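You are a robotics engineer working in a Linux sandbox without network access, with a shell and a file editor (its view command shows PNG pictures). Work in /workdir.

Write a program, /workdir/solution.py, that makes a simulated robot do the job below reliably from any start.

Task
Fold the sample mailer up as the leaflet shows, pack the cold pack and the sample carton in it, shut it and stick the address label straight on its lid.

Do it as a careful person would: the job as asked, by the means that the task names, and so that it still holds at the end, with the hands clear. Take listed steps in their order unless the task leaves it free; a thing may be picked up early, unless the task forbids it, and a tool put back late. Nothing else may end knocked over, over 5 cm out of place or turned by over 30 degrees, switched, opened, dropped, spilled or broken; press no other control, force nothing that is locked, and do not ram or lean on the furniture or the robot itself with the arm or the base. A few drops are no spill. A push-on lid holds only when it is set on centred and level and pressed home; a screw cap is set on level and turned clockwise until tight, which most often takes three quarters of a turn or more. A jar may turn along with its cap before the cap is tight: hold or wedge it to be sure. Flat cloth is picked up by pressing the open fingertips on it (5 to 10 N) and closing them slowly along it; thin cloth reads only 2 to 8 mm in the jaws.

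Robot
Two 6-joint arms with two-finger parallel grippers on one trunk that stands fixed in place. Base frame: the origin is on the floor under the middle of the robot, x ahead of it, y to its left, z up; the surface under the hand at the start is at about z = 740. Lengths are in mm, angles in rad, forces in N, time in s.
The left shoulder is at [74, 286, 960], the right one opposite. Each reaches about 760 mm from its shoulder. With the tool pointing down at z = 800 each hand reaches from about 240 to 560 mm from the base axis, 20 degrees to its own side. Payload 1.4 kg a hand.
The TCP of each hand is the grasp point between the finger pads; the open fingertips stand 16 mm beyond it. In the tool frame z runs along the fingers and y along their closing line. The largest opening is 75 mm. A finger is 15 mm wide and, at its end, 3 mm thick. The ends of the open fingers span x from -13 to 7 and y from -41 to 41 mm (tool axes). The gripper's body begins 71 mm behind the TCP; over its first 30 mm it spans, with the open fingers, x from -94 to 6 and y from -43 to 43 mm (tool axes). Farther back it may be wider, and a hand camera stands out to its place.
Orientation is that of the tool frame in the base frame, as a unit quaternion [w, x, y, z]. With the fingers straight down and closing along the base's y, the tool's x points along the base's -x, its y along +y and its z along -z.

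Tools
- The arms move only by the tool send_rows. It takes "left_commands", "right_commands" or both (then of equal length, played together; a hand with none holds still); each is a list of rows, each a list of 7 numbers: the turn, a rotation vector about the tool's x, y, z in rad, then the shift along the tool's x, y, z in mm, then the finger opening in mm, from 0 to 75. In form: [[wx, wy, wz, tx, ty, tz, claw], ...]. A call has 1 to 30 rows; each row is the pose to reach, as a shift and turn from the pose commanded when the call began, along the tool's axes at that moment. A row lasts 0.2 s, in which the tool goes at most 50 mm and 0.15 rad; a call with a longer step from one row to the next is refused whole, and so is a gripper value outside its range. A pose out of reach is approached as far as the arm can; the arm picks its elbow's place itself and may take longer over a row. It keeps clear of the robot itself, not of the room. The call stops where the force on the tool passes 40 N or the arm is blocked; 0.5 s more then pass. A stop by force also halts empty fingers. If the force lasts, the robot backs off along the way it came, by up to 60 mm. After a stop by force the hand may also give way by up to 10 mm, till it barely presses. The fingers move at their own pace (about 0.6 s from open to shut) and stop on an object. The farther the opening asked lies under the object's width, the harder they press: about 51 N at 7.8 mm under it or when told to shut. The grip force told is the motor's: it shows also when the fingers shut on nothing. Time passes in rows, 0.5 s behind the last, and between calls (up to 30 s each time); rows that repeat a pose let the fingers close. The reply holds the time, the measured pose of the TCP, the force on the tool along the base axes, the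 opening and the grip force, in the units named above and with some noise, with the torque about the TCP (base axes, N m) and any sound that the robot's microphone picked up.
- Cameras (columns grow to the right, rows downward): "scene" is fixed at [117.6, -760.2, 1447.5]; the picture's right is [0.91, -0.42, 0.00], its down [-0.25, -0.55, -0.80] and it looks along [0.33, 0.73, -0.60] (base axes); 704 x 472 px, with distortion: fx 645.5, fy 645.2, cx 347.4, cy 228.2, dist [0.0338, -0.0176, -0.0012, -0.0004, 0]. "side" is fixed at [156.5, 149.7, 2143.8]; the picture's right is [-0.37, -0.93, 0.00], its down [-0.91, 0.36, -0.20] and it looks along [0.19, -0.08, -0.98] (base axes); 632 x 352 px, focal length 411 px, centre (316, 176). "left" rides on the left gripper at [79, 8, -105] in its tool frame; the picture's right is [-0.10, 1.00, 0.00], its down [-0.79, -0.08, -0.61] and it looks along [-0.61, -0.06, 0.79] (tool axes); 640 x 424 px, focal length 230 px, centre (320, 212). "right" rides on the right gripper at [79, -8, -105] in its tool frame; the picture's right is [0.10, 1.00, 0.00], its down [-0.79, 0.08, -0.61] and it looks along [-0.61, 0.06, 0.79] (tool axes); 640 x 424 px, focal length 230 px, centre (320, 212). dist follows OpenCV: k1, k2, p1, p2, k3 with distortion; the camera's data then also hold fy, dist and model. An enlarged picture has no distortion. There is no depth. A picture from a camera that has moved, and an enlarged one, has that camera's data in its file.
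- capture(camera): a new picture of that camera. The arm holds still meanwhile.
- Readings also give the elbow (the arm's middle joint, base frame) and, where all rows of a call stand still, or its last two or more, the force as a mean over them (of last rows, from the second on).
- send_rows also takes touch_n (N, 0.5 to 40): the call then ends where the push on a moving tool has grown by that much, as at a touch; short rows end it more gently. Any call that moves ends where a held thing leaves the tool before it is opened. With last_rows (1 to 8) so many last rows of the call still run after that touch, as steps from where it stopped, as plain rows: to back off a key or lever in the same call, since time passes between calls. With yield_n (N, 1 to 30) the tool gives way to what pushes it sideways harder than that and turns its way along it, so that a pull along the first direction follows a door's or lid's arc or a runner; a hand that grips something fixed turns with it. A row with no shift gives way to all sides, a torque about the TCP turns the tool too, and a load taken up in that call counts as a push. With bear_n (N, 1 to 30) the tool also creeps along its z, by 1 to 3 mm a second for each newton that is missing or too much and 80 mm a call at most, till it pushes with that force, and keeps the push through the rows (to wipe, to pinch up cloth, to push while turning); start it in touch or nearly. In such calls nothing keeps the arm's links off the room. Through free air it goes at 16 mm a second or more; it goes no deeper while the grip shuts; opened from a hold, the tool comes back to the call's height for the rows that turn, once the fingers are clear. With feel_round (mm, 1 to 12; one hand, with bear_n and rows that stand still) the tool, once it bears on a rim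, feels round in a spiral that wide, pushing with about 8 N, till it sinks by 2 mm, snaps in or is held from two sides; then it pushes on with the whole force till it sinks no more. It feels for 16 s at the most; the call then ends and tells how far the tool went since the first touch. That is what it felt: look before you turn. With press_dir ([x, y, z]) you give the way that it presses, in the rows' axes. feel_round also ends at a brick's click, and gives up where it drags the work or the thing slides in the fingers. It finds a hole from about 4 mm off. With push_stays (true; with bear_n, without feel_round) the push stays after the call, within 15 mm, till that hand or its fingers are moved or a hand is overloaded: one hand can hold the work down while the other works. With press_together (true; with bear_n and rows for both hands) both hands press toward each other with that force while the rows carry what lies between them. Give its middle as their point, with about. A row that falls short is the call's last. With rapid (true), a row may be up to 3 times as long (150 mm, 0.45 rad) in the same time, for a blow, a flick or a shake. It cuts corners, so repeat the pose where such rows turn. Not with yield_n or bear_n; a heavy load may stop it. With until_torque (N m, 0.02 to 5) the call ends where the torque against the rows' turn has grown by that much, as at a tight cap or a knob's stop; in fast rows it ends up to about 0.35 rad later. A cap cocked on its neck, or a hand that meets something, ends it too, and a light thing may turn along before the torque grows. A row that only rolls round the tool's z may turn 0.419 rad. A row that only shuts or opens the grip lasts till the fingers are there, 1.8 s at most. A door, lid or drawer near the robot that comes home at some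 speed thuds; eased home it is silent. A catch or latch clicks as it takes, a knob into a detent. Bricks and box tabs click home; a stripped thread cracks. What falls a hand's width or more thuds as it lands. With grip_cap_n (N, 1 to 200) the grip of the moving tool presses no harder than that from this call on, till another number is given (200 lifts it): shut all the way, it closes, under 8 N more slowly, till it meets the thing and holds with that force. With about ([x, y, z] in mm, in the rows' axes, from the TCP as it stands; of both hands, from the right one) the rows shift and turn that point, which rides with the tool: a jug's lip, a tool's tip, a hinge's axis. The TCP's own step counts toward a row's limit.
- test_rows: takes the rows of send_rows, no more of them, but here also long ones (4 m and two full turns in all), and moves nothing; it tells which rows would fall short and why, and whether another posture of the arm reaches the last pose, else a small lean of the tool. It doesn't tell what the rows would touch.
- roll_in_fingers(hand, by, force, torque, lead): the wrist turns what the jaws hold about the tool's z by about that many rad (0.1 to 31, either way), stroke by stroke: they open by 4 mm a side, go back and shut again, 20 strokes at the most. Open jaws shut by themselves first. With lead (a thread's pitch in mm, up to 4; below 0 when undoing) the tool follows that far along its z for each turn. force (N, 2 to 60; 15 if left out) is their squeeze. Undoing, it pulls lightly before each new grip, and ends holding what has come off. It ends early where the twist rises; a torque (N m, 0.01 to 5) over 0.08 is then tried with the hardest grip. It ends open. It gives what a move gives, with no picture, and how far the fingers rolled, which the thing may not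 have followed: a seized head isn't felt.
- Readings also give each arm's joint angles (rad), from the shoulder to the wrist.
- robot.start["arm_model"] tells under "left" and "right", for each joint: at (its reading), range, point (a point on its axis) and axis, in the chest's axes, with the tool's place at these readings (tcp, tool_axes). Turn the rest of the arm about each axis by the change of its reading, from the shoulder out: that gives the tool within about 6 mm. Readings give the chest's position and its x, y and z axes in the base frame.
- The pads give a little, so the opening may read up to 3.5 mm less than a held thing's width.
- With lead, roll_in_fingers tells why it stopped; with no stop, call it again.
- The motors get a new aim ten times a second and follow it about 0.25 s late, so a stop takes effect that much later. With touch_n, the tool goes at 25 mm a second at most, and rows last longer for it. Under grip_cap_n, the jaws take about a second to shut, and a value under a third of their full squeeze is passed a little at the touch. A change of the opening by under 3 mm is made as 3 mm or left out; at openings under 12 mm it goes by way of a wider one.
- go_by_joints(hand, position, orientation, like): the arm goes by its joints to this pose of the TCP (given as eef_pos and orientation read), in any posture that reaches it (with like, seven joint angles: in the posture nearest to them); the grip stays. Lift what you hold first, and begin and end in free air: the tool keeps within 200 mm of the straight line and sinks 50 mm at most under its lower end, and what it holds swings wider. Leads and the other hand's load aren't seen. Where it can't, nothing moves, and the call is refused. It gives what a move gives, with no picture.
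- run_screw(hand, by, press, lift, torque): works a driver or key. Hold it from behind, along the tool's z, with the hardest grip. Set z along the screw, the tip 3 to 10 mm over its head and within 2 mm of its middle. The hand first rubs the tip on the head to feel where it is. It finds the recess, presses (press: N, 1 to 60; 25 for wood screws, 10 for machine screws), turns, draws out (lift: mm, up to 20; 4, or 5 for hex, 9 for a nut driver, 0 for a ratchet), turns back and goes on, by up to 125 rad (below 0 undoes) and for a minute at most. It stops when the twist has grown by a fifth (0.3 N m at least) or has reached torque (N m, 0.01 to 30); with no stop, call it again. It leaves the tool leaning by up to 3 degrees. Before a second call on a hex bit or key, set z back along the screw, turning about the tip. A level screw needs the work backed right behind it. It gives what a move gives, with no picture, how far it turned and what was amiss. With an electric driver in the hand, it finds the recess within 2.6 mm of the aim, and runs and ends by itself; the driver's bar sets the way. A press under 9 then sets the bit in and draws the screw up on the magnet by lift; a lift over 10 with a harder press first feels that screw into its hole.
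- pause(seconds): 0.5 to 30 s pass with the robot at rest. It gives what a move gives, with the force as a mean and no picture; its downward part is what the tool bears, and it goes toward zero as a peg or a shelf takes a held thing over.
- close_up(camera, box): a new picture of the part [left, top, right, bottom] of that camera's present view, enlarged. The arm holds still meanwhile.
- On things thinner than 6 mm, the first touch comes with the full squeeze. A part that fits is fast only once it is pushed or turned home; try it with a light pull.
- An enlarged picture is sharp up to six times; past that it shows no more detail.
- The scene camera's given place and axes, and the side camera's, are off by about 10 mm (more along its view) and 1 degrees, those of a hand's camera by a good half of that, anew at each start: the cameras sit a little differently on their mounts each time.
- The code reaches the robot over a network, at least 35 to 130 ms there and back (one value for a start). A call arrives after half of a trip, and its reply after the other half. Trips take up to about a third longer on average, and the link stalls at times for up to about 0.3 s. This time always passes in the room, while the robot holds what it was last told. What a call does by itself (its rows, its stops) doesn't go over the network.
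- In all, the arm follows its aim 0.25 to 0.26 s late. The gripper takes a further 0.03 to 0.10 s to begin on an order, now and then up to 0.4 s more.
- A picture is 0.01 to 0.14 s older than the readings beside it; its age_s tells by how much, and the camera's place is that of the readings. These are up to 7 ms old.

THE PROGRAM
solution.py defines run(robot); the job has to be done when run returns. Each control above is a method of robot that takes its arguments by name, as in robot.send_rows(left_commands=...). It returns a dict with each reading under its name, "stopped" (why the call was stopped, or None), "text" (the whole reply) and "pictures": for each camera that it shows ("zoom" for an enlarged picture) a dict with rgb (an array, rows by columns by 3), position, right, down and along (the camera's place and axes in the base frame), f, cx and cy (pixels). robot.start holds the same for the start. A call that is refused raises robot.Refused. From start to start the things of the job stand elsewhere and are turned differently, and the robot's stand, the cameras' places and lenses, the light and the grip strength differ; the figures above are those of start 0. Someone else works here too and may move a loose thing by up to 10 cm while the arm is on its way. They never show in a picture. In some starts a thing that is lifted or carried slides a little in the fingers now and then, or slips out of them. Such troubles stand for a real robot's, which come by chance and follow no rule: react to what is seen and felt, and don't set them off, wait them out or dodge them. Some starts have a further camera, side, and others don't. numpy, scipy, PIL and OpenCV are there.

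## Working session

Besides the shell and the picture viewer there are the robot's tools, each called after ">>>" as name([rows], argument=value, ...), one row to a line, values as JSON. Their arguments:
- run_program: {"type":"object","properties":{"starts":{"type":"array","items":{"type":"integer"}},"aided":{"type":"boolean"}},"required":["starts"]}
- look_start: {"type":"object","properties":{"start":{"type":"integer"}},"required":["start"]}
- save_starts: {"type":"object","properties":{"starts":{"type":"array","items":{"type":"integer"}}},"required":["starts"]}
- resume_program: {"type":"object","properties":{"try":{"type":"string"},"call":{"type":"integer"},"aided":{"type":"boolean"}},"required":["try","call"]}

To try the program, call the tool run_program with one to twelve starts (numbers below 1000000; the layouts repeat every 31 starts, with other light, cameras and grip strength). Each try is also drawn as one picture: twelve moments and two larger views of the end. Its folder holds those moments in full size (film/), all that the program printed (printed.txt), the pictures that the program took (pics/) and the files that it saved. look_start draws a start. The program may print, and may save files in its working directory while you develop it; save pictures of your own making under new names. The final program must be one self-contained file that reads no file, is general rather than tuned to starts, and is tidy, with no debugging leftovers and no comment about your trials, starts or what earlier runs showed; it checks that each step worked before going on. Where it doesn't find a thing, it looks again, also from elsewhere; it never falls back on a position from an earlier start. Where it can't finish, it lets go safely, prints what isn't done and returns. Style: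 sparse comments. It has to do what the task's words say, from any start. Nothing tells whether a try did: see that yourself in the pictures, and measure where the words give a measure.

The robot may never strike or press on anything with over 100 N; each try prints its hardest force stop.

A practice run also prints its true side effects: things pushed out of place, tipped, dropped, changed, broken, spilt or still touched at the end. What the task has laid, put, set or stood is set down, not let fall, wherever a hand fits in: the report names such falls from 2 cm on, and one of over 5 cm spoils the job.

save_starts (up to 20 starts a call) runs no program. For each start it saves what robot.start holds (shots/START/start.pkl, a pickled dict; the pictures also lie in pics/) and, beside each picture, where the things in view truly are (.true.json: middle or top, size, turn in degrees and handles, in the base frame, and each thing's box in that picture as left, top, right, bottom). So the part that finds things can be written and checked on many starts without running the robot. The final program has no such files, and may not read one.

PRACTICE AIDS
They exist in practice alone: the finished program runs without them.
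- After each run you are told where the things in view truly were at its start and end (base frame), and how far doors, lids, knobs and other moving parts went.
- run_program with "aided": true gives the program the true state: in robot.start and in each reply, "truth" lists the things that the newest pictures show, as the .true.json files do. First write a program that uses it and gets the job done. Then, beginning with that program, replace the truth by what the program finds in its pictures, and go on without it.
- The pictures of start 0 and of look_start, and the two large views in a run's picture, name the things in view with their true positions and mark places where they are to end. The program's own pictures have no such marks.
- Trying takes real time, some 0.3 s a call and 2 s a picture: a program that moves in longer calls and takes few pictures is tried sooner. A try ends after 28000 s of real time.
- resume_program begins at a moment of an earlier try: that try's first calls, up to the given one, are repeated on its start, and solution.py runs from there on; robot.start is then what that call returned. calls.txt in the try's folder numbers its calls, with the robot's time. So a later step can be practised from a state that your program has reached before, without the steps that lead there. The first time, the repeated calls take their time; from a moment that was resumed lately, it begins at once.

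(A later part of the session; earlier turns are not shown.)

```bash
cd /workdir; cat src/h_setup.py src/m_run.py dev/harness.py dev/build.py
```

```text
# ---------------------------------------------------------------- making ready

LABEL, GOODS = "address label", ("cold pack", "sample carton")


def calibrate(b, count):
    """Measures arms and cameras on the blank where it lies; tells whether it has lain still meanwhile."""
    b.survey.moved(b.M)
    b.survey.add_fixed()
    for hand in HANDS:
        b.survey.tour(hand, count, b.solids(hand))
        b.travel(hand, park(hand))
    b.survey.add_fixed()
    if not b.survey.solve():
        return False
    b.M = b.survey.blank()
    return True


def views_of_table(b):
    views = [b.rig.look(name) for name in b.rig.mounts]
    for hand in HANDS:
        b.travel(hand, aimed((300, 130 * SIDE[hand], 910), -75 * SIDE[hand], 10), 60)
        views.append(b.rig.look(hand))
        b.travel(hand, park(hand))
    return views


@insisting("the flat mailer could not be found")
def find_mailer(b):
    b.M = search_blank(b.rig.lenses.values() if b.M is None else views_of_table(b))[1]
    return calibrate(b, 6)


def note(b, name, T):
    _, length, width, height = THINGS[name]
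    place = flat(*T[:2, 3], wrap(yaw_of(T) + 90, 180) - 90)
    b.things[name] = raised(place, height)
    if name == LABEL:
        b.room.blocks["feeder"] = Block(place @ shift(0, 61, 0), (60, 59), height)
    else:
        b.room.blocks[name] = Block(place, (length / 2, width / 2), 2 * height)


def find(b, name, views=()):
    """Finds a loose thing from close by: where it was last seen, else anywhere on its side of the table."""
    hand = "right" if name == LABEL else "left"
    hints = [T[:2, 3] for T in (b.things.get(name), *(sighting(view, name) for view in views)) if T is not None]
    for place in hints + [vec(x, y * SIDE[hand]) for y in (330, 500, 160, 0) for x in (400, 560)]:
        for _ in range(3):
            b.travel(hand, overlook(b.solids(hand), hand, vec(*place, TABLE + THINGS[name][3]), 110), 60)
            T = sighting(b.rig.look(hand), name)
            if T is None:
                break
            if np.linalg.norm(T[:2, 3] - place) < 45:
                return note(b, name, T)
            place = T[:2, 3]
    raise Trouble(f"the {name} could not be found")


def survey_room(b):
    for hand in HANDS:
        b.rig.jump(hand, park(hand))
    find_mailer(b)
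    views = views_of_table(b)
    clear, edge = find_leaflet(views)
    if clear > 0.15:
        b.room.blocks["leaflet"] = Block(edge @ shift(150, 0, 0), (150, 240), 260)
    clear, edge = find_table_edge(views)
    if clear > 0.1:
        b.room.edge = edge
    find(b, LABEL, views)
    b.travel("right", park("right"))
    for name in GOODS:
        find(b, name, views)


def rate_site(room, poses, mailer, M):
    """About 1 where the joints, the arms and the mailer all have ample room with the mailer at M, under 0 where not."""
    joints = (min(margin(hand, M @ T) for hand, T, _ in poses) - 0.05) / 0.25
    if joints < 0:
        return joints - 2
    arms = np.vstack([body(hand, inverse(hand, M @ T), hull(claw)) for hand, T, claw in poses])
    fixed = [block.solid() for name, block in room.blocks.items() if name not in GOODS]
    rates = np.minimum(1, [joints, distances(arms, fixed) / 28, distances(arms, [BEAM]) / 25, distances(mailer, fixed) / 18 + 0.2,
                           room.inland(tf(M, (0, -85, 0))[:2]) / 20])
    return rates.min() + rates.mean() / 3 - abs(yaw_of(M) + 90) / 200


def choose_sites(b):
    """Finds the best place for each stage of the folding, and what hands and mailer will sweep over near the table."""
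    places = [flat(x, y, yaw) for x in range(360, 436, 15) for y in range(-60, 221, 20) for yaw in (-100, -90, -80)]
    b.sites, swept = [], []
    for poses, mailer in Rehearsal([raise_walls, fold_ears, roll_sides, fold_flaps, shut_lid]).stages:
        options = []
        for M in places:
            before = b.sites[-1] if b.sites else M
            way = np.vstack([tf(between(before, M, s), mailer) for s in (0.33, 0.67, 1)])
            options.append((rate_site(b.room, poses, way, M) - apart(before, M)[0] / 1500, M, way))
        _, site, way = best(options)
        b.sites.append(site)
        swept += [way] + [tf(site @ T, hull(claw)) for _, T, claw in poses]
    b.swept = np.vstack([points[points[:, 2] < TABLE + 32] for points in swept])


GRIP = tool((3, 0, -6), 0, 29)


def grasp(b, T, solids):
    """How easy the better grasp of a thing at T is, and the thing's pose turned to suit it."""
    turned = [T @ pose(rz(flip)) for flip in (0, 180)]
    return best((ease("left", [P @ GRIP, raised(P @ GRIP, 60)], solids, hull(75, 24)), P) for P in turned)


def free_spot(b, name):
    """The best move of a thing, in a straight line over the table, to where it is out of the way and easy to grasp."""
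    T, block = b.things[name], b.room.blocks[name]
    rim = np.pad(edge_points([rectangle(-1, 1, -1, 1) * block.half], 10)[0], ((0, 0), (0, 1)))
    others = [beside for key, beside in b.room.blocks.items() if key != name]
    blank, options = mailer_points(b.M, b.angles), []
    for x in range(280, 640, 20):
        for y in np.arange(max(520, *(b.things[good][1, 3] for good in GOODS)), 180, -20):
            move = shift(x - T[0, 3], y - T[1, 3], 0)
            way = [Block(between(block.place, move @ block.place, s), block.half, 0) for s in np.linspace(0.2, 1, 9)]
            rims = np.array([tf(step.place, rim) for step in way])
            passing = min(*(beside.beside(rims).min() for beside in others), *(step.beside(blank).min() for step in way))
            room = min(beside.beside(rims[-1]).min() for beside in others)
            if b.room.inland(rims[-1, :, :2]).min() > 15:
                options.append((200 * min(0.6, grasp(b, move @ T, b.room.solids(name))[0]) + 6 * min(passing, 15) + 2 * min(room, 40)
                                + 5 * min(way[-1].beside(b.swept).min(), 30) - np.linalg.norm(move[:3, 3]) / 8, move))
    return best(options)[1]


def slide(b, name, move):
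    """Slides a thing over the table with the fingertips on its top."""
    top = b.things[name][:3, 3] + THINGS[name][3] * UP
    poses = [reaching("left", top + s * move[:3, 3], 0) for s in np.linspace(0, 1, 5)]
    drag = 2.5 * unit(move[:3, 3])
    b.travel("left", raised(poses[0], 45), 0)
    b.rig.follow("left", [to(raised(poses[0], 10), 15)], free=True)
    b.rig.follow("left", [to(poses[0], 4), to(force=-5 * UP, hold=1), *[to(P, 8, drag - 5 * UP) for P in poses[1:]],
                          to(force=-2 * UP), to(), to(raised(poses[-1], 40), 15)])
    note(b, name, move @ b.things[name])
    find(b, name)


def well_placed(b, name):
    return b.room.blocks[name].beside(b.swept).min() > 14 and grasp(b, b.things[name], b.room.solids(name))[0] > 0.25


def clear_goods(b):
    """Slides the goods out of the way of the folding, and to where the hand can take them."""
    for name in 3 * sorted(GOODS, key=lambda good: -b.things[good][1, 3]):
        if not well_placed(b, name):
            move = free_spot(b, name)
            if np.linalg.norm(move[:3, 3]) > 12:
                slide(b, name, move)


@insisting("the flat mailer was lost from sight")
def locate_blank(b, hand):
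    b.travel(hand, overlook(b.solids(hand), hand, tf(b.M, (0, 30, 0))), 60)
    view = b.rig.look(hand)
    found = find_blank(view, b.M)
    b.M = levelled(view.pose @ found[0]) if found else search_blank(views_of_table(b))[1]
    return found is not None


def push_blank(b):
    """Makes the first stroke of the best way to the site."""
    for seat, side, path in plan_strokes(b.room, b.M, b.sites[0]):
        hand, poses = stroke_poses(b.room, b.M, seat, side, path)
        if hand:
            break
    else:
        raise Trouble("the flat mailer cannot be pushed into place")
    b.travel(other(hand), park(other(hand)))
    b.travel(hand, poses[0], 0)
    b.rig.follow(hand, [to(raised(poses[1], 14), 20), to(poses[1], 5)], free=True)
    b.M = b.M @ flat(*path[-1, :2], np.degrees(path[-1, 2]), 0)
    pushes = [to(B, 9, 1.6 * unit((B - A)[:3, 3]) - 3.5 * UP) for A, B in zip(poses[1:], poses[2:])]
    clear = shift(*8 * b.M[:3, :2] @ side) @ poses[-1]
    b.rig.follow(hand, [to(force=-3.5 * UP), *pushes, to(force=pushes[-1][2]), to(clear, 8), to(raised(clear, 60), 20)])
    locate_blank(b, hand)


def on_site(b, within):
    distance, turn = apart(b.M, b.sites[0])
    return distance < within and 160 * turn < within


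@insisting("the flat mailer does not come into place", 4)
def place_blank(b):
    clear_goods(b)
    locate_blank(b, "left")
    for _ in range(12):
        if not on_site(b, 10):
            push_blank(b)
    for name in GOODS:
        find(b, name)
    clear_goods(b)
    b.travel("left", park("left"))
    return on_site(b, 16) and calibrate(b, 2) and on_site(b, 20)


# ---------------------------------------------------------------- the job

STEPS = [
    ("finding the things", survey_room),
    ("choosing where to work", choose_sites),
    ("laying the blank out", place_blank),
    ("raising the front and back walls", raise_walls),
    ("folding the ears in", fold_ears),
    ("rolling the side walls in", roll_sides),
    ("packing", pack_goods),
    ("folding the lid's flaps", fold_flaps),
    ("shutting the lid", shut_lid),
    ("sticking the label on", stick_label),
]


def withdraw(b):
    """Lets go of what the hands hold and takes them clear."""
    for hand in HANDS:
        if b.rig.arms[hand].force.any() or b.pinches(hand):
            b.let_go(hand, 40, 60)
    for hand in HANDS:
        b.travel(hand, park(hand), 75)


def run(robot):
    b, todo = Bench(robot), list(STEPS)
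    try:
        while todo:
            todo[0][1](b)
            todo.pop(0)
    except (Trouble, robot.Refused) as trouble:
        print(f"Stopped: {trouble}. Not done: {'; '.join(name for name, _ in todo)}.")
    try:
        withdraw(b)
    except (Trouble, robot.Refused) as trouble:
        print(f"The hands are not parked: {trouble}.")

# ---- development harness
from scipy.optimize import least_squares
import pickle,base64,zlib,time,sys,io,traceback
np.set_printoptions(precision=1,suppress=True,linewidth=200)
T0=time.time();_print=print;LOGF=open('log.txt','w');NOTES=[]
def print(*a): _print(*a,file=LOGF,flush=True)
def flag(*a): print('!!',*a);NOTES.append('[%d] '%ROBOT.n+' '.join(map(str,a)))
class Counted:
    def __init__(s,robot,n=0): s._r=robot;s.n=n;s.start=robot.start;s.Refused=robot.Refused;s.truth={};s.last={};s.pics=0
    def __getattr__(s,k):
        def f(**a):
            s.n+=1;r=getattr(s._r,k)(**a)
            if k in('capture','close_up'):
                s.pics+=1;s.last={t['name'].replace('sample mailer ',''):t for t in r.get('truth') or []};s.truth.update(s.last);RECENT.update(s.last)
            elif k!='pause': RECENT.clear()
            if r.get('stopped'): flag('stop in',stack(),str(r['stopped'])[:70])
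            if r.get('heard'): print('  [%d] heard'%s.n,r['heard'])
            return r
        return f
RECENT={}
def stack(n=2):
    f=sys._getframe();L=[]
    while f:
        if f.f_code.co_name not in('stack','f','follow','do','sweep','repeated','<genexpr>','send','logged','look','fit_mailer','g','sighting','sight_near'): L.append(f.f_code.co_name)
        f=f.f_back
    return '<'.join(L[:n])
class Pk(pickle.Pickler):
    def persistent_id(s,o):
        if isinstance(o,Counted): return 'robot'
        if isinstance(o,type) and o.__name__ in globals() and globals()[o.__name__] is o: return 'cls:'+o.__name__
def checkpoint(name,b):
    with open(f'ck_{name}.pkl','wb') as f: Pk(f).dump((ROBOT.n,name,b))
    print('CK',name,'call',ROBOT.n,'pics',ROBOT.pics,'%.0fs'%(time.time()-T0))
LONG={'front wall':'front','back wall':'back','lid':'lid','tuck flap':'tuck'}
for _h in HANDS: LONG.update({_h+' front ear':_h+' front ear',_h+' back ear':_h+' back ear',_h+' outer wall':_h+' outer',_h+' wall top':_h+' top',_h+' inner wall':_h+' inner',_h+' lid wing':_h+' wing'})
def short(c): return {'front':'FW','back':'BW','lid':'LID','tuck':'TK'}.get(c) or ''.join(w[0].upper() for w in c.split())
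def true_state(t):
    A={LONG[k]:v['now'] for k,v in t.items() if k in LONG};m=t.get('sample mailer')
    if m is None: return None,A
    P=[vec(0,0,0)];Q=[vec(*m['centre'])]
    for k,v in t.items():
        p=LONG.get(k,'')
        if p.endswith('outer'): P.append(vec(PANELS[p][1][0],0,0));Q.append(v['pivot'])
        if p in('front','back'): P.append(vec(0,PANELS[p][1][1],0));Q.append(v['pivot'])
        if p.endswith('inner') and p.replace('inner','outer') in A and p.replace('inner','top') in A: P.append(spot(p,A,PANELS[p][1][0],0));Q.append(v['pivot'])
    P,Q=np.array(P,float),np.array(Q,float)
    x=least_squares(lambda x:np.r_[(tf(flat(*x),P)-Q)[:,:2].ravel(),wrap(x[2]-m['yaw'])],[*m['centre'][:2],m['yaw']]).x
    return flat(*x),A
def fmt(T): return '(%.0f %.0f %.1f)'%(*T[:2,3],yaw_of(T))
def fmt1(T): return '(%.1f %.1f %.1f)'%(*T[:2,3],yaw_of(T))
def angs(A): return ' '.join(f'{short(c)}{A[c]:.0f}' for c in CREASES if c in A and abs(A[c])>1.5)
def wh(b,h,tag=''): print(' ',tag,h,'goal',b.goal(h)[:3,3],'is',b.tip(h)[:3,3],'F',b.axes(h).T@b.rig.reply[h+'_wrist_force'],'gap',b.rig.arms[h].gap)
def snap(b,tag='',cam='scene',room=60):
    v=b.rig.zoom(cam,np.vstack([mailer_points(b.M,b.angles)+d for d in room*np.vstack([np.eye(3),-np.eye(3)[:2]])]))
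    if v: cv2.imwrite(f's{ROBOT.n:03d}_{tag}.jpg',v.rgb[:,:,::-1],[1,92])
    M,A=true_state(RECENT);print('  snap',tag,ROBOT.n,fmt1(inv(b.M)@b.off@M) if M is not None else '',angs(A))
def logged(step,args):
    b=args[0]
    if isinstance(b,Rehearsal): return step(*args)
    name=step.__name__+''.join('_'+str(a).split()[0] for a in args[1:])
    print('>',name,ROBOT.n);ok=step(*args)
    if not ok: flag('failed',name,'gaps',b.gap('left'),b.gap('right'),angs(b.angles))
    return ok
_fit=fit_mailer
def fit_mailer(views,M0,A0,loose,far=False):
    t=time.time();M,A,share=_fit(views,M0,A0,loose,far);TM,TA=true_state(RECENT);b=BENCH
    if TM is not None: TM=b.off@TM
    if 'keep' in FLAGS:
        V=[dict(v.__dict__,rgb=cv2.imencode('.png',v.rgb)[1]) for v in views];pickle.dump((V,M0,A0,loose,far,TM,TA,stack(),M,A,share),open(f'look{ROBOT.n:03d}.pkl','wb'))
    bad={c:A[c]-TA[c] for c in TA if abs(A[c]-TA[c])>(5 if c in loose or c in('front','back','lid') else 12)};D=inv(TM)@M if TM is not None else np.eye(4)
    print('  look',ROBOT.n,stack(1),''.join(v.name[:2]+' ' for v in views)+'share %.2f'%share,'moved',fmt1(inv(M0)@M),'err',fmt1(D) if TM is not None else '?','|',angs(TA or A),'| off',' '.join(f'{short(c)}{d:+.0f}' for c,d in bad.items()),'%.1fs'%(time.time()-t))
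    if bad or np.linalg.norm(D[:2,3])>3.5 or abs(yaw_of(D))>2 or share<=.6:
        if 'quiet' not in FLAGS: flag('look',stack(1),'%.2f'%share,fmt1(D),' '.join(f'{short(c)}{d:+.0f}' for c,d in bad.items()))
    if 'truth' in FLAGS: return M if TM is None else TM,{**A0,**TA},1
    return M,A,share
_calibrate=calibrate
def calibrate(b,count):
    ok=_calibrate(b,count);M=true_state(RECENT)[0]
    if ok and M is not None: b.off=b.M@inv(M)
    print('calibrated',ok,fmt(b.M),'vs true',fmt1(inv(M)@b.M) if M is not None else '');return ok
_sighting=sighting
def sighting(view,name,near=None):
    T=_sighting(view,name,near);t=ROBOT.last.get(name)
    if view.name in HANDS and stack(1)!='<listcomp>':
        o='  sight %d %s %s '%(ROBOT.n,stack(1),name)+(fmt(T) if T is not None else 'none')
        if t:
            X=BENCH.off@flat(*t['centre'][:2],t['yaw']);o+=' true %s z%.0f tilt %s'%(fmt(X),t['centre'][2],t.get('tilt'))
        print(o)
    return T
def traced(name,after=None):
    f=globals()[name]
    def g(b,*a):
        if isinstance(b,Rehearsal): return f(b,*a)
        print('>',name,ROBOT.n,*[x for x in a if isinstance(x,(str,int))]);r=f(b,*a)
        if after: print('  ',after(b,*a))
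        return r
    globals()[name]=g
traced('push_blank',lambda b:'%s true %s'%(fmt(b.M),ROBOT.last.get('sample mailer',{}).get('centre')))
traced('slide',lambda b,n,m:'%s by %s now %s'%(n,m[:2,3],fmt(b.things[n])))
for _n in('fold_flap','release_flap','peel_label','turn_mailer','seat_tabs'): traced(_n,lambda b,*a:'gaps %s %s'%(b.gap('left'),b.gap('right')))
def run(robot):
    global ROBOT,BENCH
    ROBOT=Counted(robot);k0=0
    if STATE:
        class U(pickle.Unpickler):
            def persistent_load(s,p): return ROBOT if p=='robot' else globals()[p[4:]]
        ROBOT.n,k0,b=U(io.BytesIO(zlib.decompress(base64.b64decode(STATE)))).load()
    else: b=Bench(ROBOT);b.off=np.eye(4)
    BENCH=b;end='done'
    try:
        if 'experiment' in globals(): return experiment(b)
        for k,(name,step) in enumerate(STEPS):
            if k0<=k<int(FLAGS.get('stop',99)):
                print('=====',k,name);step(b)
                for v in b.rig.lenses.values(): v.rgb=None
                if k==0: print('leaflet',fmt(b.room.blocks['leaflet'].place@shift(-150,0,0)),'edge',fmt(b.room.edge))
                if k==1: print('sites',*map(fmt,b.sites))
                checkpoint(k+1,b)
        if 'stop' not in FLAGS: withdraw(b)
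    except Exception as e:
        end='ENDED in %d %s: %r'%(k if 'k' in locals() else -1,name if 'k' in locals() else '',e);print(traceback.format_exc())
        if not isinstance(e,Trouble): end+=traceback.format_exc()[-500:]
    finally:
        print(end);_print('\n'.join(NOTES[-12:]));_print(end,'calls',ROBOT.n,'pics',ROBOT.pics,'%.0fs'%(time.time()-T0))
import sys,glob,base64,zlib
# build.py                      -> the plain program
# build.py dev [flags] [ck.pkl] [extra.py] -> with the development overlay
s=''.join(open(f).read() for f in sorted(glob.glob('/workdir/src/?_*.py')))
if len(sys.argv)>1:
    a=sys.argv[2:];ck=[x for x in a if x.endswith('.pkl')];ex=[x for x in a if x.endswith('.py')]
    s=s.replace("if not any(step(*args) for _ in range(tries)):","if not any(logged(step, args) for _ in range(tries)):")
    s=s.replace("agreed = misfit <","print('misfit %.2f sights'%misfit,len(self.sights));agreed = misfit <")
    s+='\nFLAGS=%r\n'%dict((x+'=1').split('=')[:2] for x in a if x not in ck+ex)
    s+='STATE=%r\n'%(base64.b64encode(zlib.compress(open(ck[0],'rb').read())).decode() if ck else None)
    s+=open('/workdir/dev/harness.py').read()+''.join(open(x).read() for x in ex)
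compile(s,'solution.py','exec');open('/workdir/solution.py','w').write(s)
```

```bash
cd /workdir; cat src/i_fold.py src/j_pack.py
```

```text
# ---------------------------------------------------------------- folding

LIFTED = "left back ear"


def ear_grip(front=0.0, back=0.0):
    """The left hand's grip on the back ear, with the creases before it at these angles."""
    return hinged(-59, front) @ frame(LIFTED, {LIFTED: 32, "back": back}) @ tool((-99, 92, CARD / 2), -5, 90, 90)


@insisting("the back ear does not lift off the table")
def lift_ear(b):
    """Walks the ear up by its edge, so that a finger fits under it."""
    def edge(angle, out, up=0):
        return raised(tool(spot(LIFTED, {LIFTED: angle}, -140.4 - out, 84, 0), 0, 8, 90), up)

    def inward(angle):
        return 6 * frame(LIFTED, {LIFTED: angle})[:3, 0]

    down = -2.5 * UP
    b.approach("left", 0, edge(0, 16, 50), to(edge(0, 16, 15), 20), to(edge(0, 16, -1), 5), to(force=down))
    b.do("left", [to(edge(0, 2, -1), 4, down + (2.5, 0, 0)), to(force=down + (4.5, 0, 0)), to(force=inward(0) + down / 2, hold=1),
                  to(force=inward(0)), *[to(edge(k, 2), 3, inward(k)) for k in (9, 18, 27, 36)],
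                  to(edge(36, 8), 8), to(edge(36, 22), 10), to(edge(18, 28, 20), 20)], braced=True)
    b.bent(LIFTED, 36)
    b.look(["left"], LIFTED)
    return b.angles[LIFTED] > 8


@insisting("the back ear could not be gripped")
def take_ear(b):
    if b.angles[LIFTED] < 8:
        lift_ear(b)
    grip = ear_grip()
    wide = shift(*12 * grip[:3, 1] * np.sign(grip[2, 1])) @ grip
    b.approach("left", 34, shift(-62, 0, 25) @ wide, to(shift(-58, 0, 0) @ wide, 10), to(wide, 8))
    b.do("left", [to(grip, 4, claw=0, hold=3)])
    if b.pinches("left"):
        b.angles[LIFTED] = 32
        return True
    b.let_go("left", 34, 60)
    b.look(["left"], LIFTED)
    return False


@insisting("the front wall does not stay up")
def crease_front(b):
    """Holds the front wall down and swings the rest of the blank up about its crease."""
    def lifted(k):
        return ear_grip(front=k), rx(k), (b.moment("front", k) + 40 * np.cos(np.radians(k))) / 151 * UP

    b.hold("right", tool((-20, -88, CARD), 30, 32, -30), 12)
    b.sweep("left", [[lifted(k) for k in ks] for ks in ((10, 20, 30), (40, 50, 60), (70, 78))], 12)
    b.bent("front", 78)
    b.do("left", [to(ear_grip(front=k), 15) for k in (68, 58, 48, 38)])
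    held = b.goal("right")
    b.do("right", b.eased("right") + [to(hinged(-59, -15) @ backed(held, 20), 8), to(raised(backed(held, 60), 30), 20)])
    b.do("left", [to(ear_grip(front=k), 12) for k in (28, 18, 8, 0)])
    b.look(["right"], "front")
    return b.angles["front"] > 22


@insisting("the back wall does not lift")
def lever_back(b):
    """Levers the back wall up by its ear, so that a finger fits under it."""
    def levered(k):
        return ear_grip(back=k), rx(k), 0.8 * b.moment("back", k) / 34 * UP

    b.hold("right", tool((-50, -28, CARD), 18, 52, -60), 20)
    if not b.pinches("left"):
        take_ear(b)
    b.sweep("left", [[levered(15), levered(30)], [levered(44)]], 3)
    b.bent("back", 44)
    rest = ear_grip(back=b.angles["back"])
    b.do("left", [to(rest, 4), to(claw=24, hold=2), to(backed(rest, 50), 10)], braced=True)
    b.angles[LIFTED] = 17
    b.look(["left"], "back", LIFTED)
    return b.angles["back"] > 10


@insisting("the back wall does not stay up")
def crease_back(b):
    """Slips a finger under the back wall and bends that well past upright."""
    def under(x, z):
        return tool((x, 122, z), 5, 63, 90)

    def pushed(k, drag=None):
        y, slope = np.interp(k, (55, 114), (122, 118)), np.interp(k, (114, 158), (25, 37))
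        drag = np.interp(k, (45, 80, 124, 140), (0, 0.3, 0.35, 0.3)) if drag is None else drag
        force = (b.moment("back", k) + 35 * np.cos(np.radians(k))) / (y - 59)
        return against("back" if y < 122 else "lid", {"back": k}, -55, y, 5, 90 - slope, 90), rx(k), force * vec(0, -drag, 1)

    b.approach("left", 0, under(-175, 30), to(under(-150, 4), 10), to(under(-115, 4), 8))
    b.do("left", [to(under(-85, 4), 6, (1, 0, 0.3)), to(under(-60, 7), 5, (1.5, 0, 1))])
    b.sweep("left", [[pushed(k) for k in ks] for ks in ((35,), (45, 55), (68, 80), (92, 104), (114, 124), (129,))])
    b.bent("back", 145)
    clear = pushed(55)[0]
    b.do("left", [to(T, 10, R @ push) for T, R, push in (pushed(k, 0.2) for k in (115, 100, 85, 72))]
         + [to(clear, 8), to(shift(-120, 0, 0) @ clear, 20), to(shift(-140, 0, 60) @ clear, 30)], braced=True)
    b.look(["left"], "back", "lid")
    return b.angles["back"] > 64


@insisting("the front wall could not be gripped")
def take_front(b):
    """Grips the front wall, stands it upright and holds the mailer down by it."""
    def grip(k):
        return hinged(-59, 90 - k) @ tool((-52, -59, 26), 0, 36)

    around = pose(grip(68)[:3, :3], spot("front", b.angles, -52, -88, CARD))
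    around = around @ shift(0, -18 * np.sign(around[1, 1]), 0)
    b.approach("left", 38, backed(around, 80), to(backed(around, 40), 15), to(around, 8))
    b.do("left", [to(grip(68), 4, -4 * UP, claw=0, hold=4)])
    if b.pinches("left"):
        b.do("left", [to(grip(91), 4, -6 * UP, hold=2)])
        b.angles["front"] = 90
        return True
    b.let_go("left", 38)
    b.look(["left"], "front")
    return False


def raise_walls(b):
    b.hold("right", tool((-40, 80, CARD), 15, 38), 18)
    b.look(["left"])
    take_ear(b)
    crease_front(b)
    lever_back(b)
    crease_back(b)
    b.lift_off("right", 70)
    b.look(HANDS, "front", "back")
    take_front(b)
    b.look(["right"], "front")


@insisting("an ear does not stay in")
def fold_ear(b, hand, wall):
    """Bends an ear so far over that it springs back to a right angle."""
    ear, model = f"{hand} {wall} ear", f"left {wall} ear"
    end = 172 if wall == "back" else 164

    def pushed(k, share=1.0):
        angles = {**b.angles, model: k}
        if wall == "back":
            y, attitude = np.interp(k, (90, 140), (72, 66)), (np.interp(k, (0, 90, 165), (0, 30, 45)), 55, 75)
        else:
            y, attitude = -76, (np.interp(k, (0, 90, 165), (-10, 15, 6)), 45, 85)
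        return against(model, angles, -127, y, *attitude), frame(model, angles)[:3, :3], share * b.moment(ear, k) / 42 * vec(0.2, 0, 1)

    start = pushed(min(0, b.angles[ear]) - 22)[0]
    b.approach(hand, 0, raised(backed(start, 60), 30), to(backed(start, 40), 20), to(start, 10))
    b.sweep(hand, [[pushed(k) for k in ks] for ks in ((0, 20, 40), (60, 80, 100), (120, 140), (155, end))], 8)
    back = [pushed(*stage) for stage in ((145, 0.4), (120, 0.2), (95, 0), (70, 0))]
    b.do(hand, [to(T, 12, R @ push) for T, R, push in back] + [to(raised(backed(back[-1][0], 50), 30), 20)], braced=True)
    b.bent(ear, end - 8)
    b.look([hand], ear, wall)
    return b.angles[ear] > 78


@insisting("the back wall leans out too far")
def right_back(b):
    """Pushes the back wall upright again."""
    def behind(k):
        return against("back", {"back": k}, -62, 112, 0, 58, 90)

    start, clear = behind(min(74, b.angles["back"]) - 15), behind(66)
    b.approach("right", 0, shift(-110, 0, 10) @ start, to(start, 10))
    b.do("right", [to(behind(80), 5, (0, -1, 0)), to(behind(94), 5, (0, -4, 0), hold=2), to(behind(86), 3), to(clear, 6),
                   to(shift(-110, 0, 10) @ clear, 15)], braced=True)
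    b.look(["right"], "back")
    return b.angles["back"] > 70


@insisting("the right ears could not be gripped together")
def pinch_ears(b):
    """Takes both right ears in one grip and draws them down, which stands the back wall upright."""
    def grip(z, y=11):
        return tool((-85, y, z), 0, 0, 90, 35)

    b.approach("right", 34, backed(grip(18), 110), to(backed(grip(18), 50), 15), to(grip(14), 6))
    b.do("right", [to(grip(5), 3), to(force=-4 * UP, hold=1)])
    floor, rise = b.tip("right")[2, 3], max(0, 87.5 - b.angles["back"])
    b.do("right", [to(grip(floor), 3), to(grip(floor + rise, 11 + rise / 4), 3, hold=1)])
    b.rig.settle("right", 0.7)
    b.do("right", [to(claw=0, hold=12)], grip_cap_n=5)
    b.do("right", [to(grip(floor), 2, -7 * UP, hold=1), to(force=-11 * UP, hold=1)])
    b.do("right", [to(force=-11 * UP, hold=5)], grip_cap_n=200)
    before, b.angles["back"] = b.angles["back"], 88
    b.look([], "back")
    if b.pinches("right") and b.angles["back"] > 83:
        return True
    b.let_go("right", 34, 110)
    b.angles["back"] = before
    b.look(["right"], "back", "right back ear", "right front ear")
    return False


def fold_ears(b):
    b.move_on("left")
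    fold_ear(b, "right", "back")
    fold_ear(b, "right", "front")
    if b.angles["back"] < 75:
        right_back(b)
    b.do("left", [to(hinged(-59, 3) @ b.goal("left"), 3, -10 * UP)])
    pinch_ears(b)
    b.let_go("left")
    b.look(["left"], "front", "back")
    b.move_on("right")
    fold_ear(b, "left", "back")
    fold_ear(b, "left", "front")


def wall_grip(z, gap=9.4, tilt=0):
    """The hand astride a side wall, its outer finger on the outer face."""
    return tool((gap / 2 - 89.8, -12, z), 0, tilt, 90, 19)


def seat_tabs(b, hand):
    """Draws the inner wall down in a light grip until its tabs click into the floor."""
    for _ in range(4):
        b.do(hand, [to(claw=0, hold=7)], grip_cap_n=7)
        b.do(hand, [to(wall_grip(12), 2, -12 * UP, hold=1), to(wall_grip(6), 2, -14 * UP, hold=2)])
        if "click" in b.rig.heard:
            break
        b.do(hand, [to(force=-3 * UP), to(claw=17, hold=3), to(wall_grip(22), 4, hold=1)], grip_cap_n=200)
        b.do(hand, [to(claw=0, hold=5)])
    b.do(hand, [to(force=-10 * UP, claw=0, hold=4)], grip_cap_n=200)
    return "click" in b.rig.heard


@insisting("a side wall does not lock")
def roll_side(b, hand):
    """Raises the outer wall, rolls the inner one in over the ears and keeps hold of both."""
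    outer, top, inner = (f"{hand} {part}" for part in ("outer", "top", "inner"))

    def pushed(up, over, tilt, gap=0, s=25, pull=0.0):
        angles = {"left outer": up, "left top": over / 2, "left inner": over / 2}
        place = ("left inner", angles, -158.1 - s, -12)
        T = against(*place, 0, tilt, 90, 19) if up + over < 190 else tool(spot(*place, 0), 0, tilt, 90, 19)
        force = max(b.moment(top, over / 2) / (s + 3), b.moment(outer, up) / (s + 3 + 63 * np.cos(np.radians(over))) if over < 30 else 0)
        return shift(*-gap / 2 * T[:3, 1] * np.sign(T[0, 1])) @ T, frame("left inner", angles)[:3, :3], force * vec(-pull, 0, 1)

    holder, under = other(hand), tool((-195, -12, 6), 0, 46, 90, 19)
    held = b.goal(holder)
    b.travel(hand, b.place(hand, shift(-40, 0, 45) @ under), 0)
    b.do(holder, [to(force=-4 * UP), to(about((-88, 0, 0), ry(-8)) @ held, 5, hold=1)])
    b.do(hand, [to(shift(-38, 0, 0) @ under, 12), to(under, 8)], free=True)
    b.do(holder, [to(held, 5), to(force=-12 * UP, hold=1)])
    b.angles[outer] = 6
    b.look([], outer)
    b.sweep(hand, [[pushed(20, 3, 46, s=40), pushed(35, 6, 45, s=40), pushed(50, 14, 45, s=30)], [pushed(65, 24, 44), pushed(80, 40, 40)]], 8)
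    T, R, push = pushed(80, 40, 40, 44)
    b.do(hand, [to(between(b.goal(hand), T, i / 4), 8, R @ push, claw=11 * i) for i in (1, 2, 3, 4)])
    b.sweep(hand, [[pushed(88, 62, 34, 44, pull=0.2), pushed(90, 90, 26, 44, pull=0.3)], [pushed(90, 110, 20, 44, 28, 0.2), pushed(90, 128, 14, 44, 32)]], 7)
    b.do(hand, [to(wall_grip(28, 44, 6), 4, -3 * UP), to(wall_grip(18, 44), 4, -2 * UP, hold=1)])
    b.rig.heard = ""
    for _ in range(3):
        if b.do(hand, [to(wall_grip(18, gap), 3, claw=gap) for gap in (36, 28, 20) if gap < b.gap(hand)] + [to(wall_grip(18), 3, claw=0, hold=4)]):
            break
    b.angles.update({outer: 90, top: 86, inner: 94, f"{hand} front ear": 90, f"{hand} back ear": 90})
    if seat_tabs(b, hand):
        return True
    b.let_go(hand, 44, 100)
    b.look([hand], outer, top, inner)
    return False


def roll_sides(b):
    roll_side(b, "left")
    b.let_go("right", 24, 110)
    b.look(["right"], "right front ear", "right back ear")
    b.move_on("left")
    roll_side(b, "right")
    b.let_go("right")
    b.move_on("left")
    b.let_go("left")
    b.look(HANDS, "lid")
    for hand in HANDS:
        b.hold(hand, tool((-82.5, -2, 67), 0, 0, 0, 12), 25)
        b.lift_off(hand)
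        b.lookout(hand)
    b.look(HANDS, "lid", "left outer", "right outer")
    if min(b.angles[wall] for wall in ("front", "back", "left outer", "right outer")) < 80:
        raise Trouble("the walls have sprung open")


# ---------------------------------------------------------------- packing

def sight_near(b, camera, name, near):
    view = b.rig.zoom(camera, tf(near, 1.9 * corners_of(name)))
    return view and sighting(view, name, near)


def holds(b, name):
    return abs(b.gap("left") - THINGS[name][2] + 1) < 5


def pick(b, name):
    """Takes a thing by its long sides; gives its pose in the tip frame, or None where that has failed."""
    find(b, name)
    easy, T = grasp(b, b.things[name], b.solids("left", name))
    if easy < 0:
        slide(b, name, free_spot(b, name))
        return None
    b.travel("left", raised(T @ GRIP, 40), 75)
    b.rig.settle("left")
    seen = sight_near(b, "left", name, T)
    if seen is None or np.linalg.norm((seen - T)[:3, 3]) > 15:
        return None
    T = T @ flat(*(inv(T) @ seen)[:2, 3], wrap(yaw_of(inv(T) @ seen), 180), 0)
    b.rig.follow("left", [to(T @ GRIP, 8, hold=1)], free=True)
    b.rig.settle("left")
    b.rig.follow("left", [to(claw=0, hold=7)], grip_cap_n=8)
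    if holds(b, name):
        del b.room.blocks[name]
        return inv(GRIP)
    b.rig.follow("left", [to(claw=75, hold=3), to(raised(T @ GRIP, 50), 12)])
    return None


def lying_inside(b, name):
    """The thing's pose in the mailer's frame if it lies on the floor, clear of where the lid's flaps go, else None."""
    b.travel("left", b.M @ tool((0, -15, 130), 90, 22), 75)
    seen = sight_near(b, "left", name, b.M @ shift(0, 0, CARD + THINGS[name][3]))
    if seen is None:
        return None
    note(b, name, seen)
    x, y, _ = tf(inv(b.M) @ seen, corners_of(name)).T
    return inv(b.M) @ seen if abs(x).max() < 74 and -53 < y.min() and y.max() < 62 else None


@insisting("a thing could not be packed", 5)
def pack(b, name, x):
    """Lays a thing along the mailer's depth, against the back wall."""
    held = pick(b, name)
    if held is None:
        return False

    def over(y, z):
        return flat(x, y, 90, CARD + THINGS[name][3] + z) @ inv(held)

    b.rig.follow("left", [to(raised(b.rig.arms["left"].goal, 12), 6)], free=True)
    if b.carry("left", b.M @ over(-2, 84), tf(held, corners_of(name))) and holds(b, name):
        seen = sight_near(b, "left", name, b.rig.tip("left") @ held)
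        if seen is not None:
            held = held @ shift((inv(b.rig.tip("left") @ held) @ seen)[0, 3], 0, 0)
        if b.do("left", [to(over(0, 60), 10), to(over(2, 24), 10)], free=True):
            b.rig.settle("left")
            b.do("left", [to(over(2, 0), 4), to(force=-3 * UP), to(over(7, 0), 3, -2 * UP, hold=1), to()])
        b.do("left", [to(claw=THINGS[name][2] + 5, hold=3), to(over(4, 34), 8), to(over(-10, 94), 20)], grip_cap_n=200)
    b.look(["left"])
    return lying_inside(b, name) is not None


def pack_goods(b):
    pack(b, "cold pack", 30)
    pack(b, "sample carton", -33)
```

```bash
cd /workdir; cat src/k_shut.py src/l_label.py; cat runs/071_start16/log.txt | head -60; cat dev/t_choose.py dev/ld.py dev/ed.py
```

```text
# ---------------------------------------------------------------- shutting the lid

@insisting("the lid could not be gripped")
def hold_lid(b):
    grip = frame("lid", b.angles) @ inv(frame("lid", {"back": 90})) @ tool((-62, 59, 122), 0, 70)
    b.approach("right", 40, backed(grip, 95), to(grip, 12, hold=1))
    b.do("right", [to(claw=0, hold=4)])
    held = b.pinches("right")
    if not held:
        b.let_go("right", 40, 95)
    b.look(["left"], "lid")
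    return held


def flap_leg(b, crease, angle):
    """The leg that brings a flap of the lid to this angle with one finger, the other one behind the lid."""
    model = crease.replace("right", "left")
    angles, gap = {**b.angles, model: angle}, np.interp(angle, (80, 115, 140, 172), (75, 52, 38, 8))
    x, y, tilt = (-48, 278.8, 64) if crease == "tuck" else (-118.7, 174, 70)
    T = tool(spot(model, angles, x, y, 0), np.interp(angle, (40, 140), (20, 0)), tilt)
    T = T @ shift(0, gap / 2 + np.interp(angle, (0, 60, 120), (7, 3, 0)), 0)
    return to(T, 9, frame(model, angles)[:3, 2] * b.moment(crease, angle) / 42 * np.interp(angle, (115, 140), (1, 0)), claw=gap)


def fold_flap(b, hand, crease):
    """Bends a flap flat onto the lid and keeps both in the grip."""
    start = flap_leg(b, crease, -28)[0]
    b.approach(hand, 75, backed(start, 50), to(start, 15))
    b.do(hand, [flap_leg(b, crease, k) for k in (0, 20, 40, 60, 80, 100, 115, 128, 140)], braced=True)
    b.do(hand, [flap_leg(b, crease, 156), to(flap_leg(b, crease, 172)[0], 5, claw=0, hold=4)])
    b.angles[crease] = 172


def release_flap(b, hand, crease):
    legs = [flap_leg(b, crease, k) for k in (156, 140, 128, 115, 102, 90, 70)]
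    b.do(hand, [to(T, 6, claw=claw, hold=hold) for (T, _, _, claw, _), hold in zip(legs, (2, 1, 0, 1, 0, 0, 1))] + [to(backed(legs[-1][0], 55), 20)])
    b.angles[crease] = 87


@insisting("the lid's flaps do not stay in")
def fold_flaps(b):
    hold_lid(b)
    if b.angles["tuck"] < 75:
        fold_flap(b, "left", "tuck")
        release_flap(b, "left", "tuck")
        b.look(["left"], "tuck", "lid")
    fold_flap(b, "left", "left wing")
    b.let_go("right", 40, 95)
    b.look(["right"], "lid")
    fold_flap(b, "right", "right wing")
    for hand in ("right", "left"):
        release_flap(b, hand, hand + " wing")
    b.look(HANDS, "lid", "tuck", "left wing", "right wing")
    return min(b.angles["left wing"], b.angles["right wing"]) > 78 and b.angles["tuck"] > 72


@insisting("the lid does not shut")
def shut_lid(b):
    """Lowers the lid with its tuck flap pinched inward, so that this passes behind the front wall."""
    def normal(angle):
        return frame("lid", {"back": 90, "lid": angle})[:3, 2]

    def on_lid(angle, radius, gap, force, lean=0):
        T = tool(spot("lid", {"back": 90, "lid": angle}, -22, 122.2 + radius, 0), 0, 14, 0, lean)
        return to(T @ shift(0, -gap / 2, 0), 7, force * normal(angle), claw=gap)

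    def astride(angle, tuck, force, more=0):
        angles = {"back": 90, "lid": angle, "tuck": tuck}
        span = spot("lid", angles, -22, 197, 0) - spot("tuck", angles, -22, 271, 0)
        return on_lid(angle, 75, np.linalg.norm(span) + more, force, np.degrees(np.arctan2(span[2], span[1])))

    def touch():
        _, y, z = tf(b.tip("left"), (0, b.gap("left") / 2, 0))
        return np.degrees(np.arctan2(59 - y, z - 65.5)), np.hypot(59 - y, z - 65.5)

    b.hold("right", tool((-86, -25, 66), 0, 45, 90), 12)
    start = on_lid(min(0, b.angles["lid"]) - 8, 100, 75, 0)[0]
    b.approach("left", 75, backed(start, 50), to(start, 12))
    b.do("left", [on_lid(k, 100, 75, force) for k, force in ((0, 1), *((k, 2.5) for k in range(10, 71, 10)), (55, 1), (35, 0))], braced=True)
    over = astride(42, 80, 0, 16)
    b.do("left", [to(backed(over[0], 25), 12, claw=over[3]), over], free=True)
    b.rig.settle("left")
    b.do("left", [astride(48, 80, 0.6, 10)], braced=True)
    b.do("left", [astride(48, 95, 0.3), astride(48, 110, 0.3), astride(48, 122, 0.3), astride(48, 122, 0.3, -5)[:4] + (3,)], braced=True, grip_cap_n=10)
    (angle, radius), grip = touch(), b.tip("left")
    b.do("left", [to(about((0, 59, 64.5), rx(k - angle)) @ grip, 6, 4 * (k - 40) / radius * normal(k)) for k in np.linspace(angle, 70, 4)], braced=True)
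    (angle, radius), lean = touch(), np.degrees(np.arcsin(b.tip("left")[2, 1]))
    b.do("left", [on_lid(angle, radius, b.gap("left") + 8, 2.2, lean - 8), on_lid(angle + 1, radius, 52, 2.6, 12), on_lid(angle + 3, radius, 70, 3, 4)], braced=True, grip_cap_n=200)
    b.do("left", [on_lid(83, radius, 75, 5, 2), on_lid(90, radius, 75, 6), to(force=-10 * UP, hold=2)], braced=True)
    b.angles.update({"lid": 88, "tuck": 90, "left wing": 90, "right wing": 90})
    for hand in HANDS:
        b.lift_off(hand)
    b.lookout("right")
    b.hold("left", tool((-22, -42, 66), 0, 14), 22)
    b.lift_off("left")
    b.look(HANDS, "lid")
    return b.angles["lid"] > 85


# ---------------------------------------------------------------- the label

LABEL_PLACE = shift(15, 0, 65.5)


def label_grip(heading):
    """The right hand's pose in the frame of the label that it holds by the near edge."""
    return tool((0, -13, 0), heading, 90, -90)


def peeling(heading, slope):
    """The right hand's pose for taking the label, in the frame of the label on its feeder."""
    return shift(0, -8, 0) @ pose(rx(-slope)) @ tool((0, 0, 0), heading, 90, -90)


def tilted_label(slope, height=0):
    """The label's pose in the mailer's frame, with its far edge over its place on the lid."""
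    return raised(LABEL_PLACE, height) @ about((0, 22, 0), rx(-slope))


def plan_label(b, M):
    """How easily the label goes from its feeder to the lid at M, the grip's heading and the slopes at both ends."""
    solids, options = [BEAM, TABLETOP] + mailer_solids(M, b.angles), []
    for heading in range(80, 161, 10):
        taking = best((ease("right", [backed(b.things[LABEL] @ peeling(heading, slope), d) for d in (0, 50)], solids, hull(40, 48))
                       - abs(slope - 30) / 200, slope) for slope in range(15, 51, 5))
        laying = best((ease("right", [shift(*M[:3, :3] @ (0, 0, z)) @ M @ shift(x, 0, 0) @ tilted_label(slope) @ label_grip(heading)
                                      for x, z in ((0, 30), (0, 0), (0, -6))], solids, hull(12, 48)) - abs(slope - 31) / 200, slope) for slope in (28, 31, 34))
        options.append((min(taking[0], laying[0]) - abs(heading - 115) / 500, heading, taking[1], laying[1]))
    return best(options)


def turn_mailer(b):
    """Turns the shut mailer counterclockwise by a push on the front of its left wall."""
    start = tool((-108, -42, 35), 0, 35)
    b.approach("left", 0, raised(backed(start, 30), 20), to(start, 10))
    b.do("left", [to(shift(55, 4, 0) @ start, 5, (2, 0, 0), hold=1), to(start, 12), to(raised(backed(start, 30), 40), 20)])
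    b.M = b.M @ about((20, 20, 0), rz(20))
    b.look(HANDS)


def peel_label(b, heading, slope):
    """Takes the label off its feeder by the free edge."""
    T = b.things[LABEL]
    b.travel("right", backed(T @ peeling(heading, slope), 45), 40)
    b.rig.settle("right")
    seen = sight_near(b, "right", LABEL, T)
    if seen is not None and apart(seen, T)[0] < 15:
        note(b, LABEL, seen)
    T = b.things[LABEL]
    b.rig.follow("right", [to(T @ peeling(heading, slope), 8, hold=1)], free=True)
    b.rig.settle("right", 0.6)
    b.rig.follow("right", [to(claw=20, hold=1), to(claw=0, hold=6)], grip_cap_n=10)
    b.rig.follow("right", [to(T @ shift(0, -back, up) @ peeling(heading, slope), step) for back, up, step in ((3, 8, 3), (10, 25, 5), (20, 50, 8))])


def label_seen(b, expected):
    """The label's pose in the frame of the one expected, as the left hand's camera sees it, else None."""
    for headings in ((15, 30, 0, 45), (-30, -15, -45)):
        b.lookout("left", headings)
        seen = sight_near(b, "left", LABEL, expected)
        if seen is not None:
            return flat(*(inv(expected) @ seen)[:2, 3], wrap(yaw_of(inv(expected) @ seen), 180), 0)
    return None


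def pinning(b, point):
    """The left hand's pose with its open fingertips on the lid, to the left and right of a point."""
    poses = [tool(point, 0, 0, roll, lean) for roll in (90, -90) for lean in (0, -10, -20, -30)]
    solids = b.solids("left")
    return best((ease("left", [b.M @ T, b.M @ raised(T, 40)], solids, hull(44, 40)) - k / 200, T) for k, T in enumerate(poses))[1]


@insisting("the label did not come onto the lid")
def lay_label(b):
    find(b, LABEL)
    _, heading, taking, laying = plan_label(b, b.M)
    peel_label(b, heading, taking)
    grip = label_grip(heading)
    if not b.carry("right", b.M @ tilted_label(laying, 30) @ grip, tf(inv(grip), corners_of(LABEL))):
        return False
    b.rig.follow("right", [to(b.M @ tilted_label(laying, 10) @ grip, 8, hold=1)], free=True)
    b.rig.settle("right")
    off = label_seen(b, b.rig.tip("right") @ inv(grip))
    if off is None:
        b.rig.follow("right", [to(b.M @ tilted_label(laying, 50) @ grip, 12, claw=40)], grip_cap_n=200)
        return False
    touching = b.M @ tilted_label(laying) @ inv(off) @ grip
    b.rig.follow("right", [to(raised(touching, 7), 3, hold=1)])
    b.rig.settle("right")
    b.rig.follow("right", [to(touching, 2), to(force=-UP, hold=1)])
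    opened, away = shift(*6 * tilted_label(laying)[:3, 2] @ b.M[:3, :3].T) @ touching, -b.M[:3, 1]
    lowered = shift(*5 * away - 11 * UP) @ opened
    b.rig.follow("right", [to(opened, 3, claw=12, hold=3), to(lowered, 2, -UP, hold=2)], grip_cap_n=200)
    pin = pinning(b, tf(LABEL_PLACE, (0, 12, 1)))
    b.approach("left", 44, raised(pin, 40), to(raised(pin, 8), 8))
    b.rig.settle("left")
    b.do("left", [to(pin, 2), to(force=-4 * UP, hold=1), to(force=-8 * UP, hold=2)])
    b.rig.follow("right", [to(shift(*30 * away) @ lowered, 2, hold=1), to(shift(*36 * away + 40 * UP) @ lowered, 8)])
    b.lift_off("left", 40)
    return True


def stick_label(b):
    for _ in range(3):
        if plan_label(b, b.M)[0] < 0.4:
            turn_mailer(b)
    lay_label(b)
    b.travel("right", park("right"))
    for y, claw in ((0, 0), (-12, 64), (12, 64)):
        T = pinning(b, tf(LABEL_PLACE, (0, y, 0)))
        b.do("left", [to(raised(T, 25), 15, claw=claw, hold=3), to(raised(T, 8), 8), to(T, 3), to(force=-8 * UP, hold=2)])
        b.lift_off("left", 25)
    b.look(["left"])
    off = label_seen(b, b.M @ LABEL_PLACE)
    if off is None or abs(yaw_of(off)) > 6:
        raise Trouble("the label does not lie straight on the lid")
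===== 0 finding the things
> find_mailer 2
misfit 3.70 sights 16
calibrated True (430 138 -88.4) vs true (-26.6 -9.9 0.2)
  sight 41 find address label none true (476 -274 -53.8) z816 tilt 0
  sight 41 find address label none true (476 -274 -53.8) z816 tilt 0
  sight 43 find address label (486 -279 -53.5) true (476 -274 -53.8) z816 tilt 0
  sight 44 find cold pack none true (531 456 109.2) z749 tilt 0
  sight 44 find cold pack (538 462 -70.8) true (531 456 109.2) z749 tilt 0
  sight 46 find cold pack (524 454 -71.6) true (531 456 109.2) z749 tilt 0
  sight 46 find sample carton none true (349 438 177.2) z749 tilt 0
  sight 46 find sample carton (354 449 -5.3) true (349 438 177.2) z749 tilt 0
  sight 48 find sample carton (341 434 -3.3) true (349 438 177.2) z749 tilt 0
leaflet (750 -220 13.5) edge (222 62 0.0)
CK 1 call 48 pics 23 89s
===== 1 choosing where to work
sites (390 -20 -90.0) (360 160 -80.0) (375 80 -90.0) (375 80 -90.0) (360 80 -90.0)
CK 2 call 48 pics 23 95s
===== 2 laying the blank out
> place_blank 48
> slide 48 sample carton
  sight 53 find sample carton none true (279 382 175.2) z749 tilt 0
  sight 55 find sample carton none true (279 382 175.2) z749 tilt 0
  sight 57 find sample carton none true (279 382 175.2) z749 tilt 0
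  sight 59 find sample carton none true (279 382 175.2) z749 tilt 0
  sight 61 find sample carton none true (279 382 175.2) z749 tilt 0
  sight 63 find sample carton none true (279 382 175.2) z749 tilt 0
  sight 65 find sample carton none true (279 382 175.2) z749 tilt 0
  sight 67 find sample carton none true (279 382 175.2) z749 tilt 0
  sight 69 find sample carton none true (279 382 175.2) z749 tilt 0
Traceback (most recent call last):
  File "solution.py", line 2360, in run
    print('=====',k,name);step(b)
                          ~~~~^^^
  File "solution.py", line 1220, in repeated
    if not any(logged(step, args) for _ in range(tries)):
           ~~~^^^^^^^^^^^^^^^^^^^^^^^^^^^^^^^^^^^^^^^^^^
  File "solution.py", line 1220, in <genexpr>
    if not any(logged(step, args) for _ in range(tries)):
               ~~~~~~^^^^^^^^^^^^
  File "solution.py", line 2307, in logged
    print('>',name,ROBOT.n);ok=step(*args)
                               ~~~~^^^^^^^
  File "solution.py", line 1618, in place_blank
    clear_goods(b)
    ~~~~~~~~~~~^^^
  File "solution.py", line 1581, in clear_goods
    slide(b, name, move)
    ~~~~~^^^^^^^^^^^^^^^
  File "solution.py", line 2340, in g
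    print('>',name,ROBOT.n,*[x for x in a if isinstance(x,(str,int))]);r=f(b,*a)
                                                                         ~^^^^^^
  File "solution.py", line 1568, in slide
    find(b, name)
    ~~~~^^^^^^^^^
  File "solution.py", line 1482, in find
    raise Trouble(f"the {name} could not be found")
<run_path>.Trouble: the sample carton could not be found

ENDED in 2 laying the blank out: Trouble('the sample carton could not be found')
import sys,time;sys.path.insert(0,'/workdir/dev')
from t_items import *
import pickle
for s in map(int,sys.argv[1:]):
    st=pickle.load(open(f'/workdir/shots/{s}/start.pkl','rb'));t=truth(s);b=Bench(type('R',(),{'start':st}))
    V=list(b.rig.lenses.values());a,L=find_leaflet(V);b.room.blocks['leaflet']=Block(L@shift(150,0,0),(150,240),260);b.room.edge=find_table_edge(V)[1]
    for n in THINGS: note(b,n,flat(*t[n]['centre'][:2],t[n]['yaw']))
    m=t['sample mailer'];b.M=flat(*m['centre'][:2],m['yaw']);t0=time.time();choose_sites(b);o=f'{s:2d} %.0fs '%(time.time()-t0)
    for M,(poses,ml) in zip(b.sites,Rehearsal([raise_walls, fold_ears, roll_sides, fold_flaps, shut_lid]).stages):
        mg=min(margin(h,M@T) for h,T,c in poses);P=np.vstack([body(h,inverse(h,M@T),hull(c)) for h,T,c in poses if inverse(h,M@T) is not None]+[tf(M,ml)])
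        o+='|%.0f %3.0f %4.0f m%.2f b%2.0f f%2.0f l%2.0f'%(*M[:2,3],yaw_of(M),mg,*[min(99,distances(P,[x])) for x in(BEAM,b.room.blocks['feeder'].solid(),b.room.blocks['leaflet'].solid())])
    for n in 2*sorted(GOODS,key=lambda g:-b.things[g][1,3]):
        if not well_placed(b,n):
            mv=free_spot(b,n);p=b.things[n][:2,3];note(b,n,mv@b.things[n]);o+=f' {n[:2]}{p.round().astype(int)}>{b.things[n][:2,3].round().astype(int)}'+('' if well_placed(b,n) else '!')
    print(o,flush=True)
import sys,pickle,glob,time;sys.path.insert(0,'/workdir/dev')
from opt import *
def load(p):
    class U(pickle.Unpickler):
        def persistent_load(s,p): return None if p=='robot' else globals()[p[4:]]
    return U(open(p,'rb')).load()[2]
def residuals(b):
    sv=b.survey
    for view,place,CM,w,ends in sv.sights:
        arm=b.rig.arms.get(view.name)
        cam=arm.base@forward(view.name,view.q+arm.offsets+FLEX*gravity(view.name,view.q)-LASH*view.sense)@arm.mount if arm else b.rig.mounts[view.name]@view.told
        E=inv(cam@CM)@flat(*sv.places[place]);r=np.r_[rotvec(E[:3,:3]),E[:3,3]]
        print(view.name,place,np.degrees(r[:3]),r[3:],'w %.1f'%np.linalg.norm(w@r),None if ends is None else (view.pixels(tf(inv(arm.mount),finger_ends(view.gap)))-ends).ravel())
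    print((sv.unknowns/sv.spread))
if __name__=='__main__': residuals(load(sys.argv[1]))
def sub(p,*pairs):
    p=p if p[0]=='/' else '/workdir/src/'+p;s=open(p).read()
    for a,b in pairs:
        if isinstance(a,tuple): i=s.index(a[0]);j=s.index(a[1],i) if a[1] else len(s);s=s[:i]+b+s[j:]
        else:
            assert a in s,(p,a);s=s.replace(a,b)
    open(p,'w').write(s)
```

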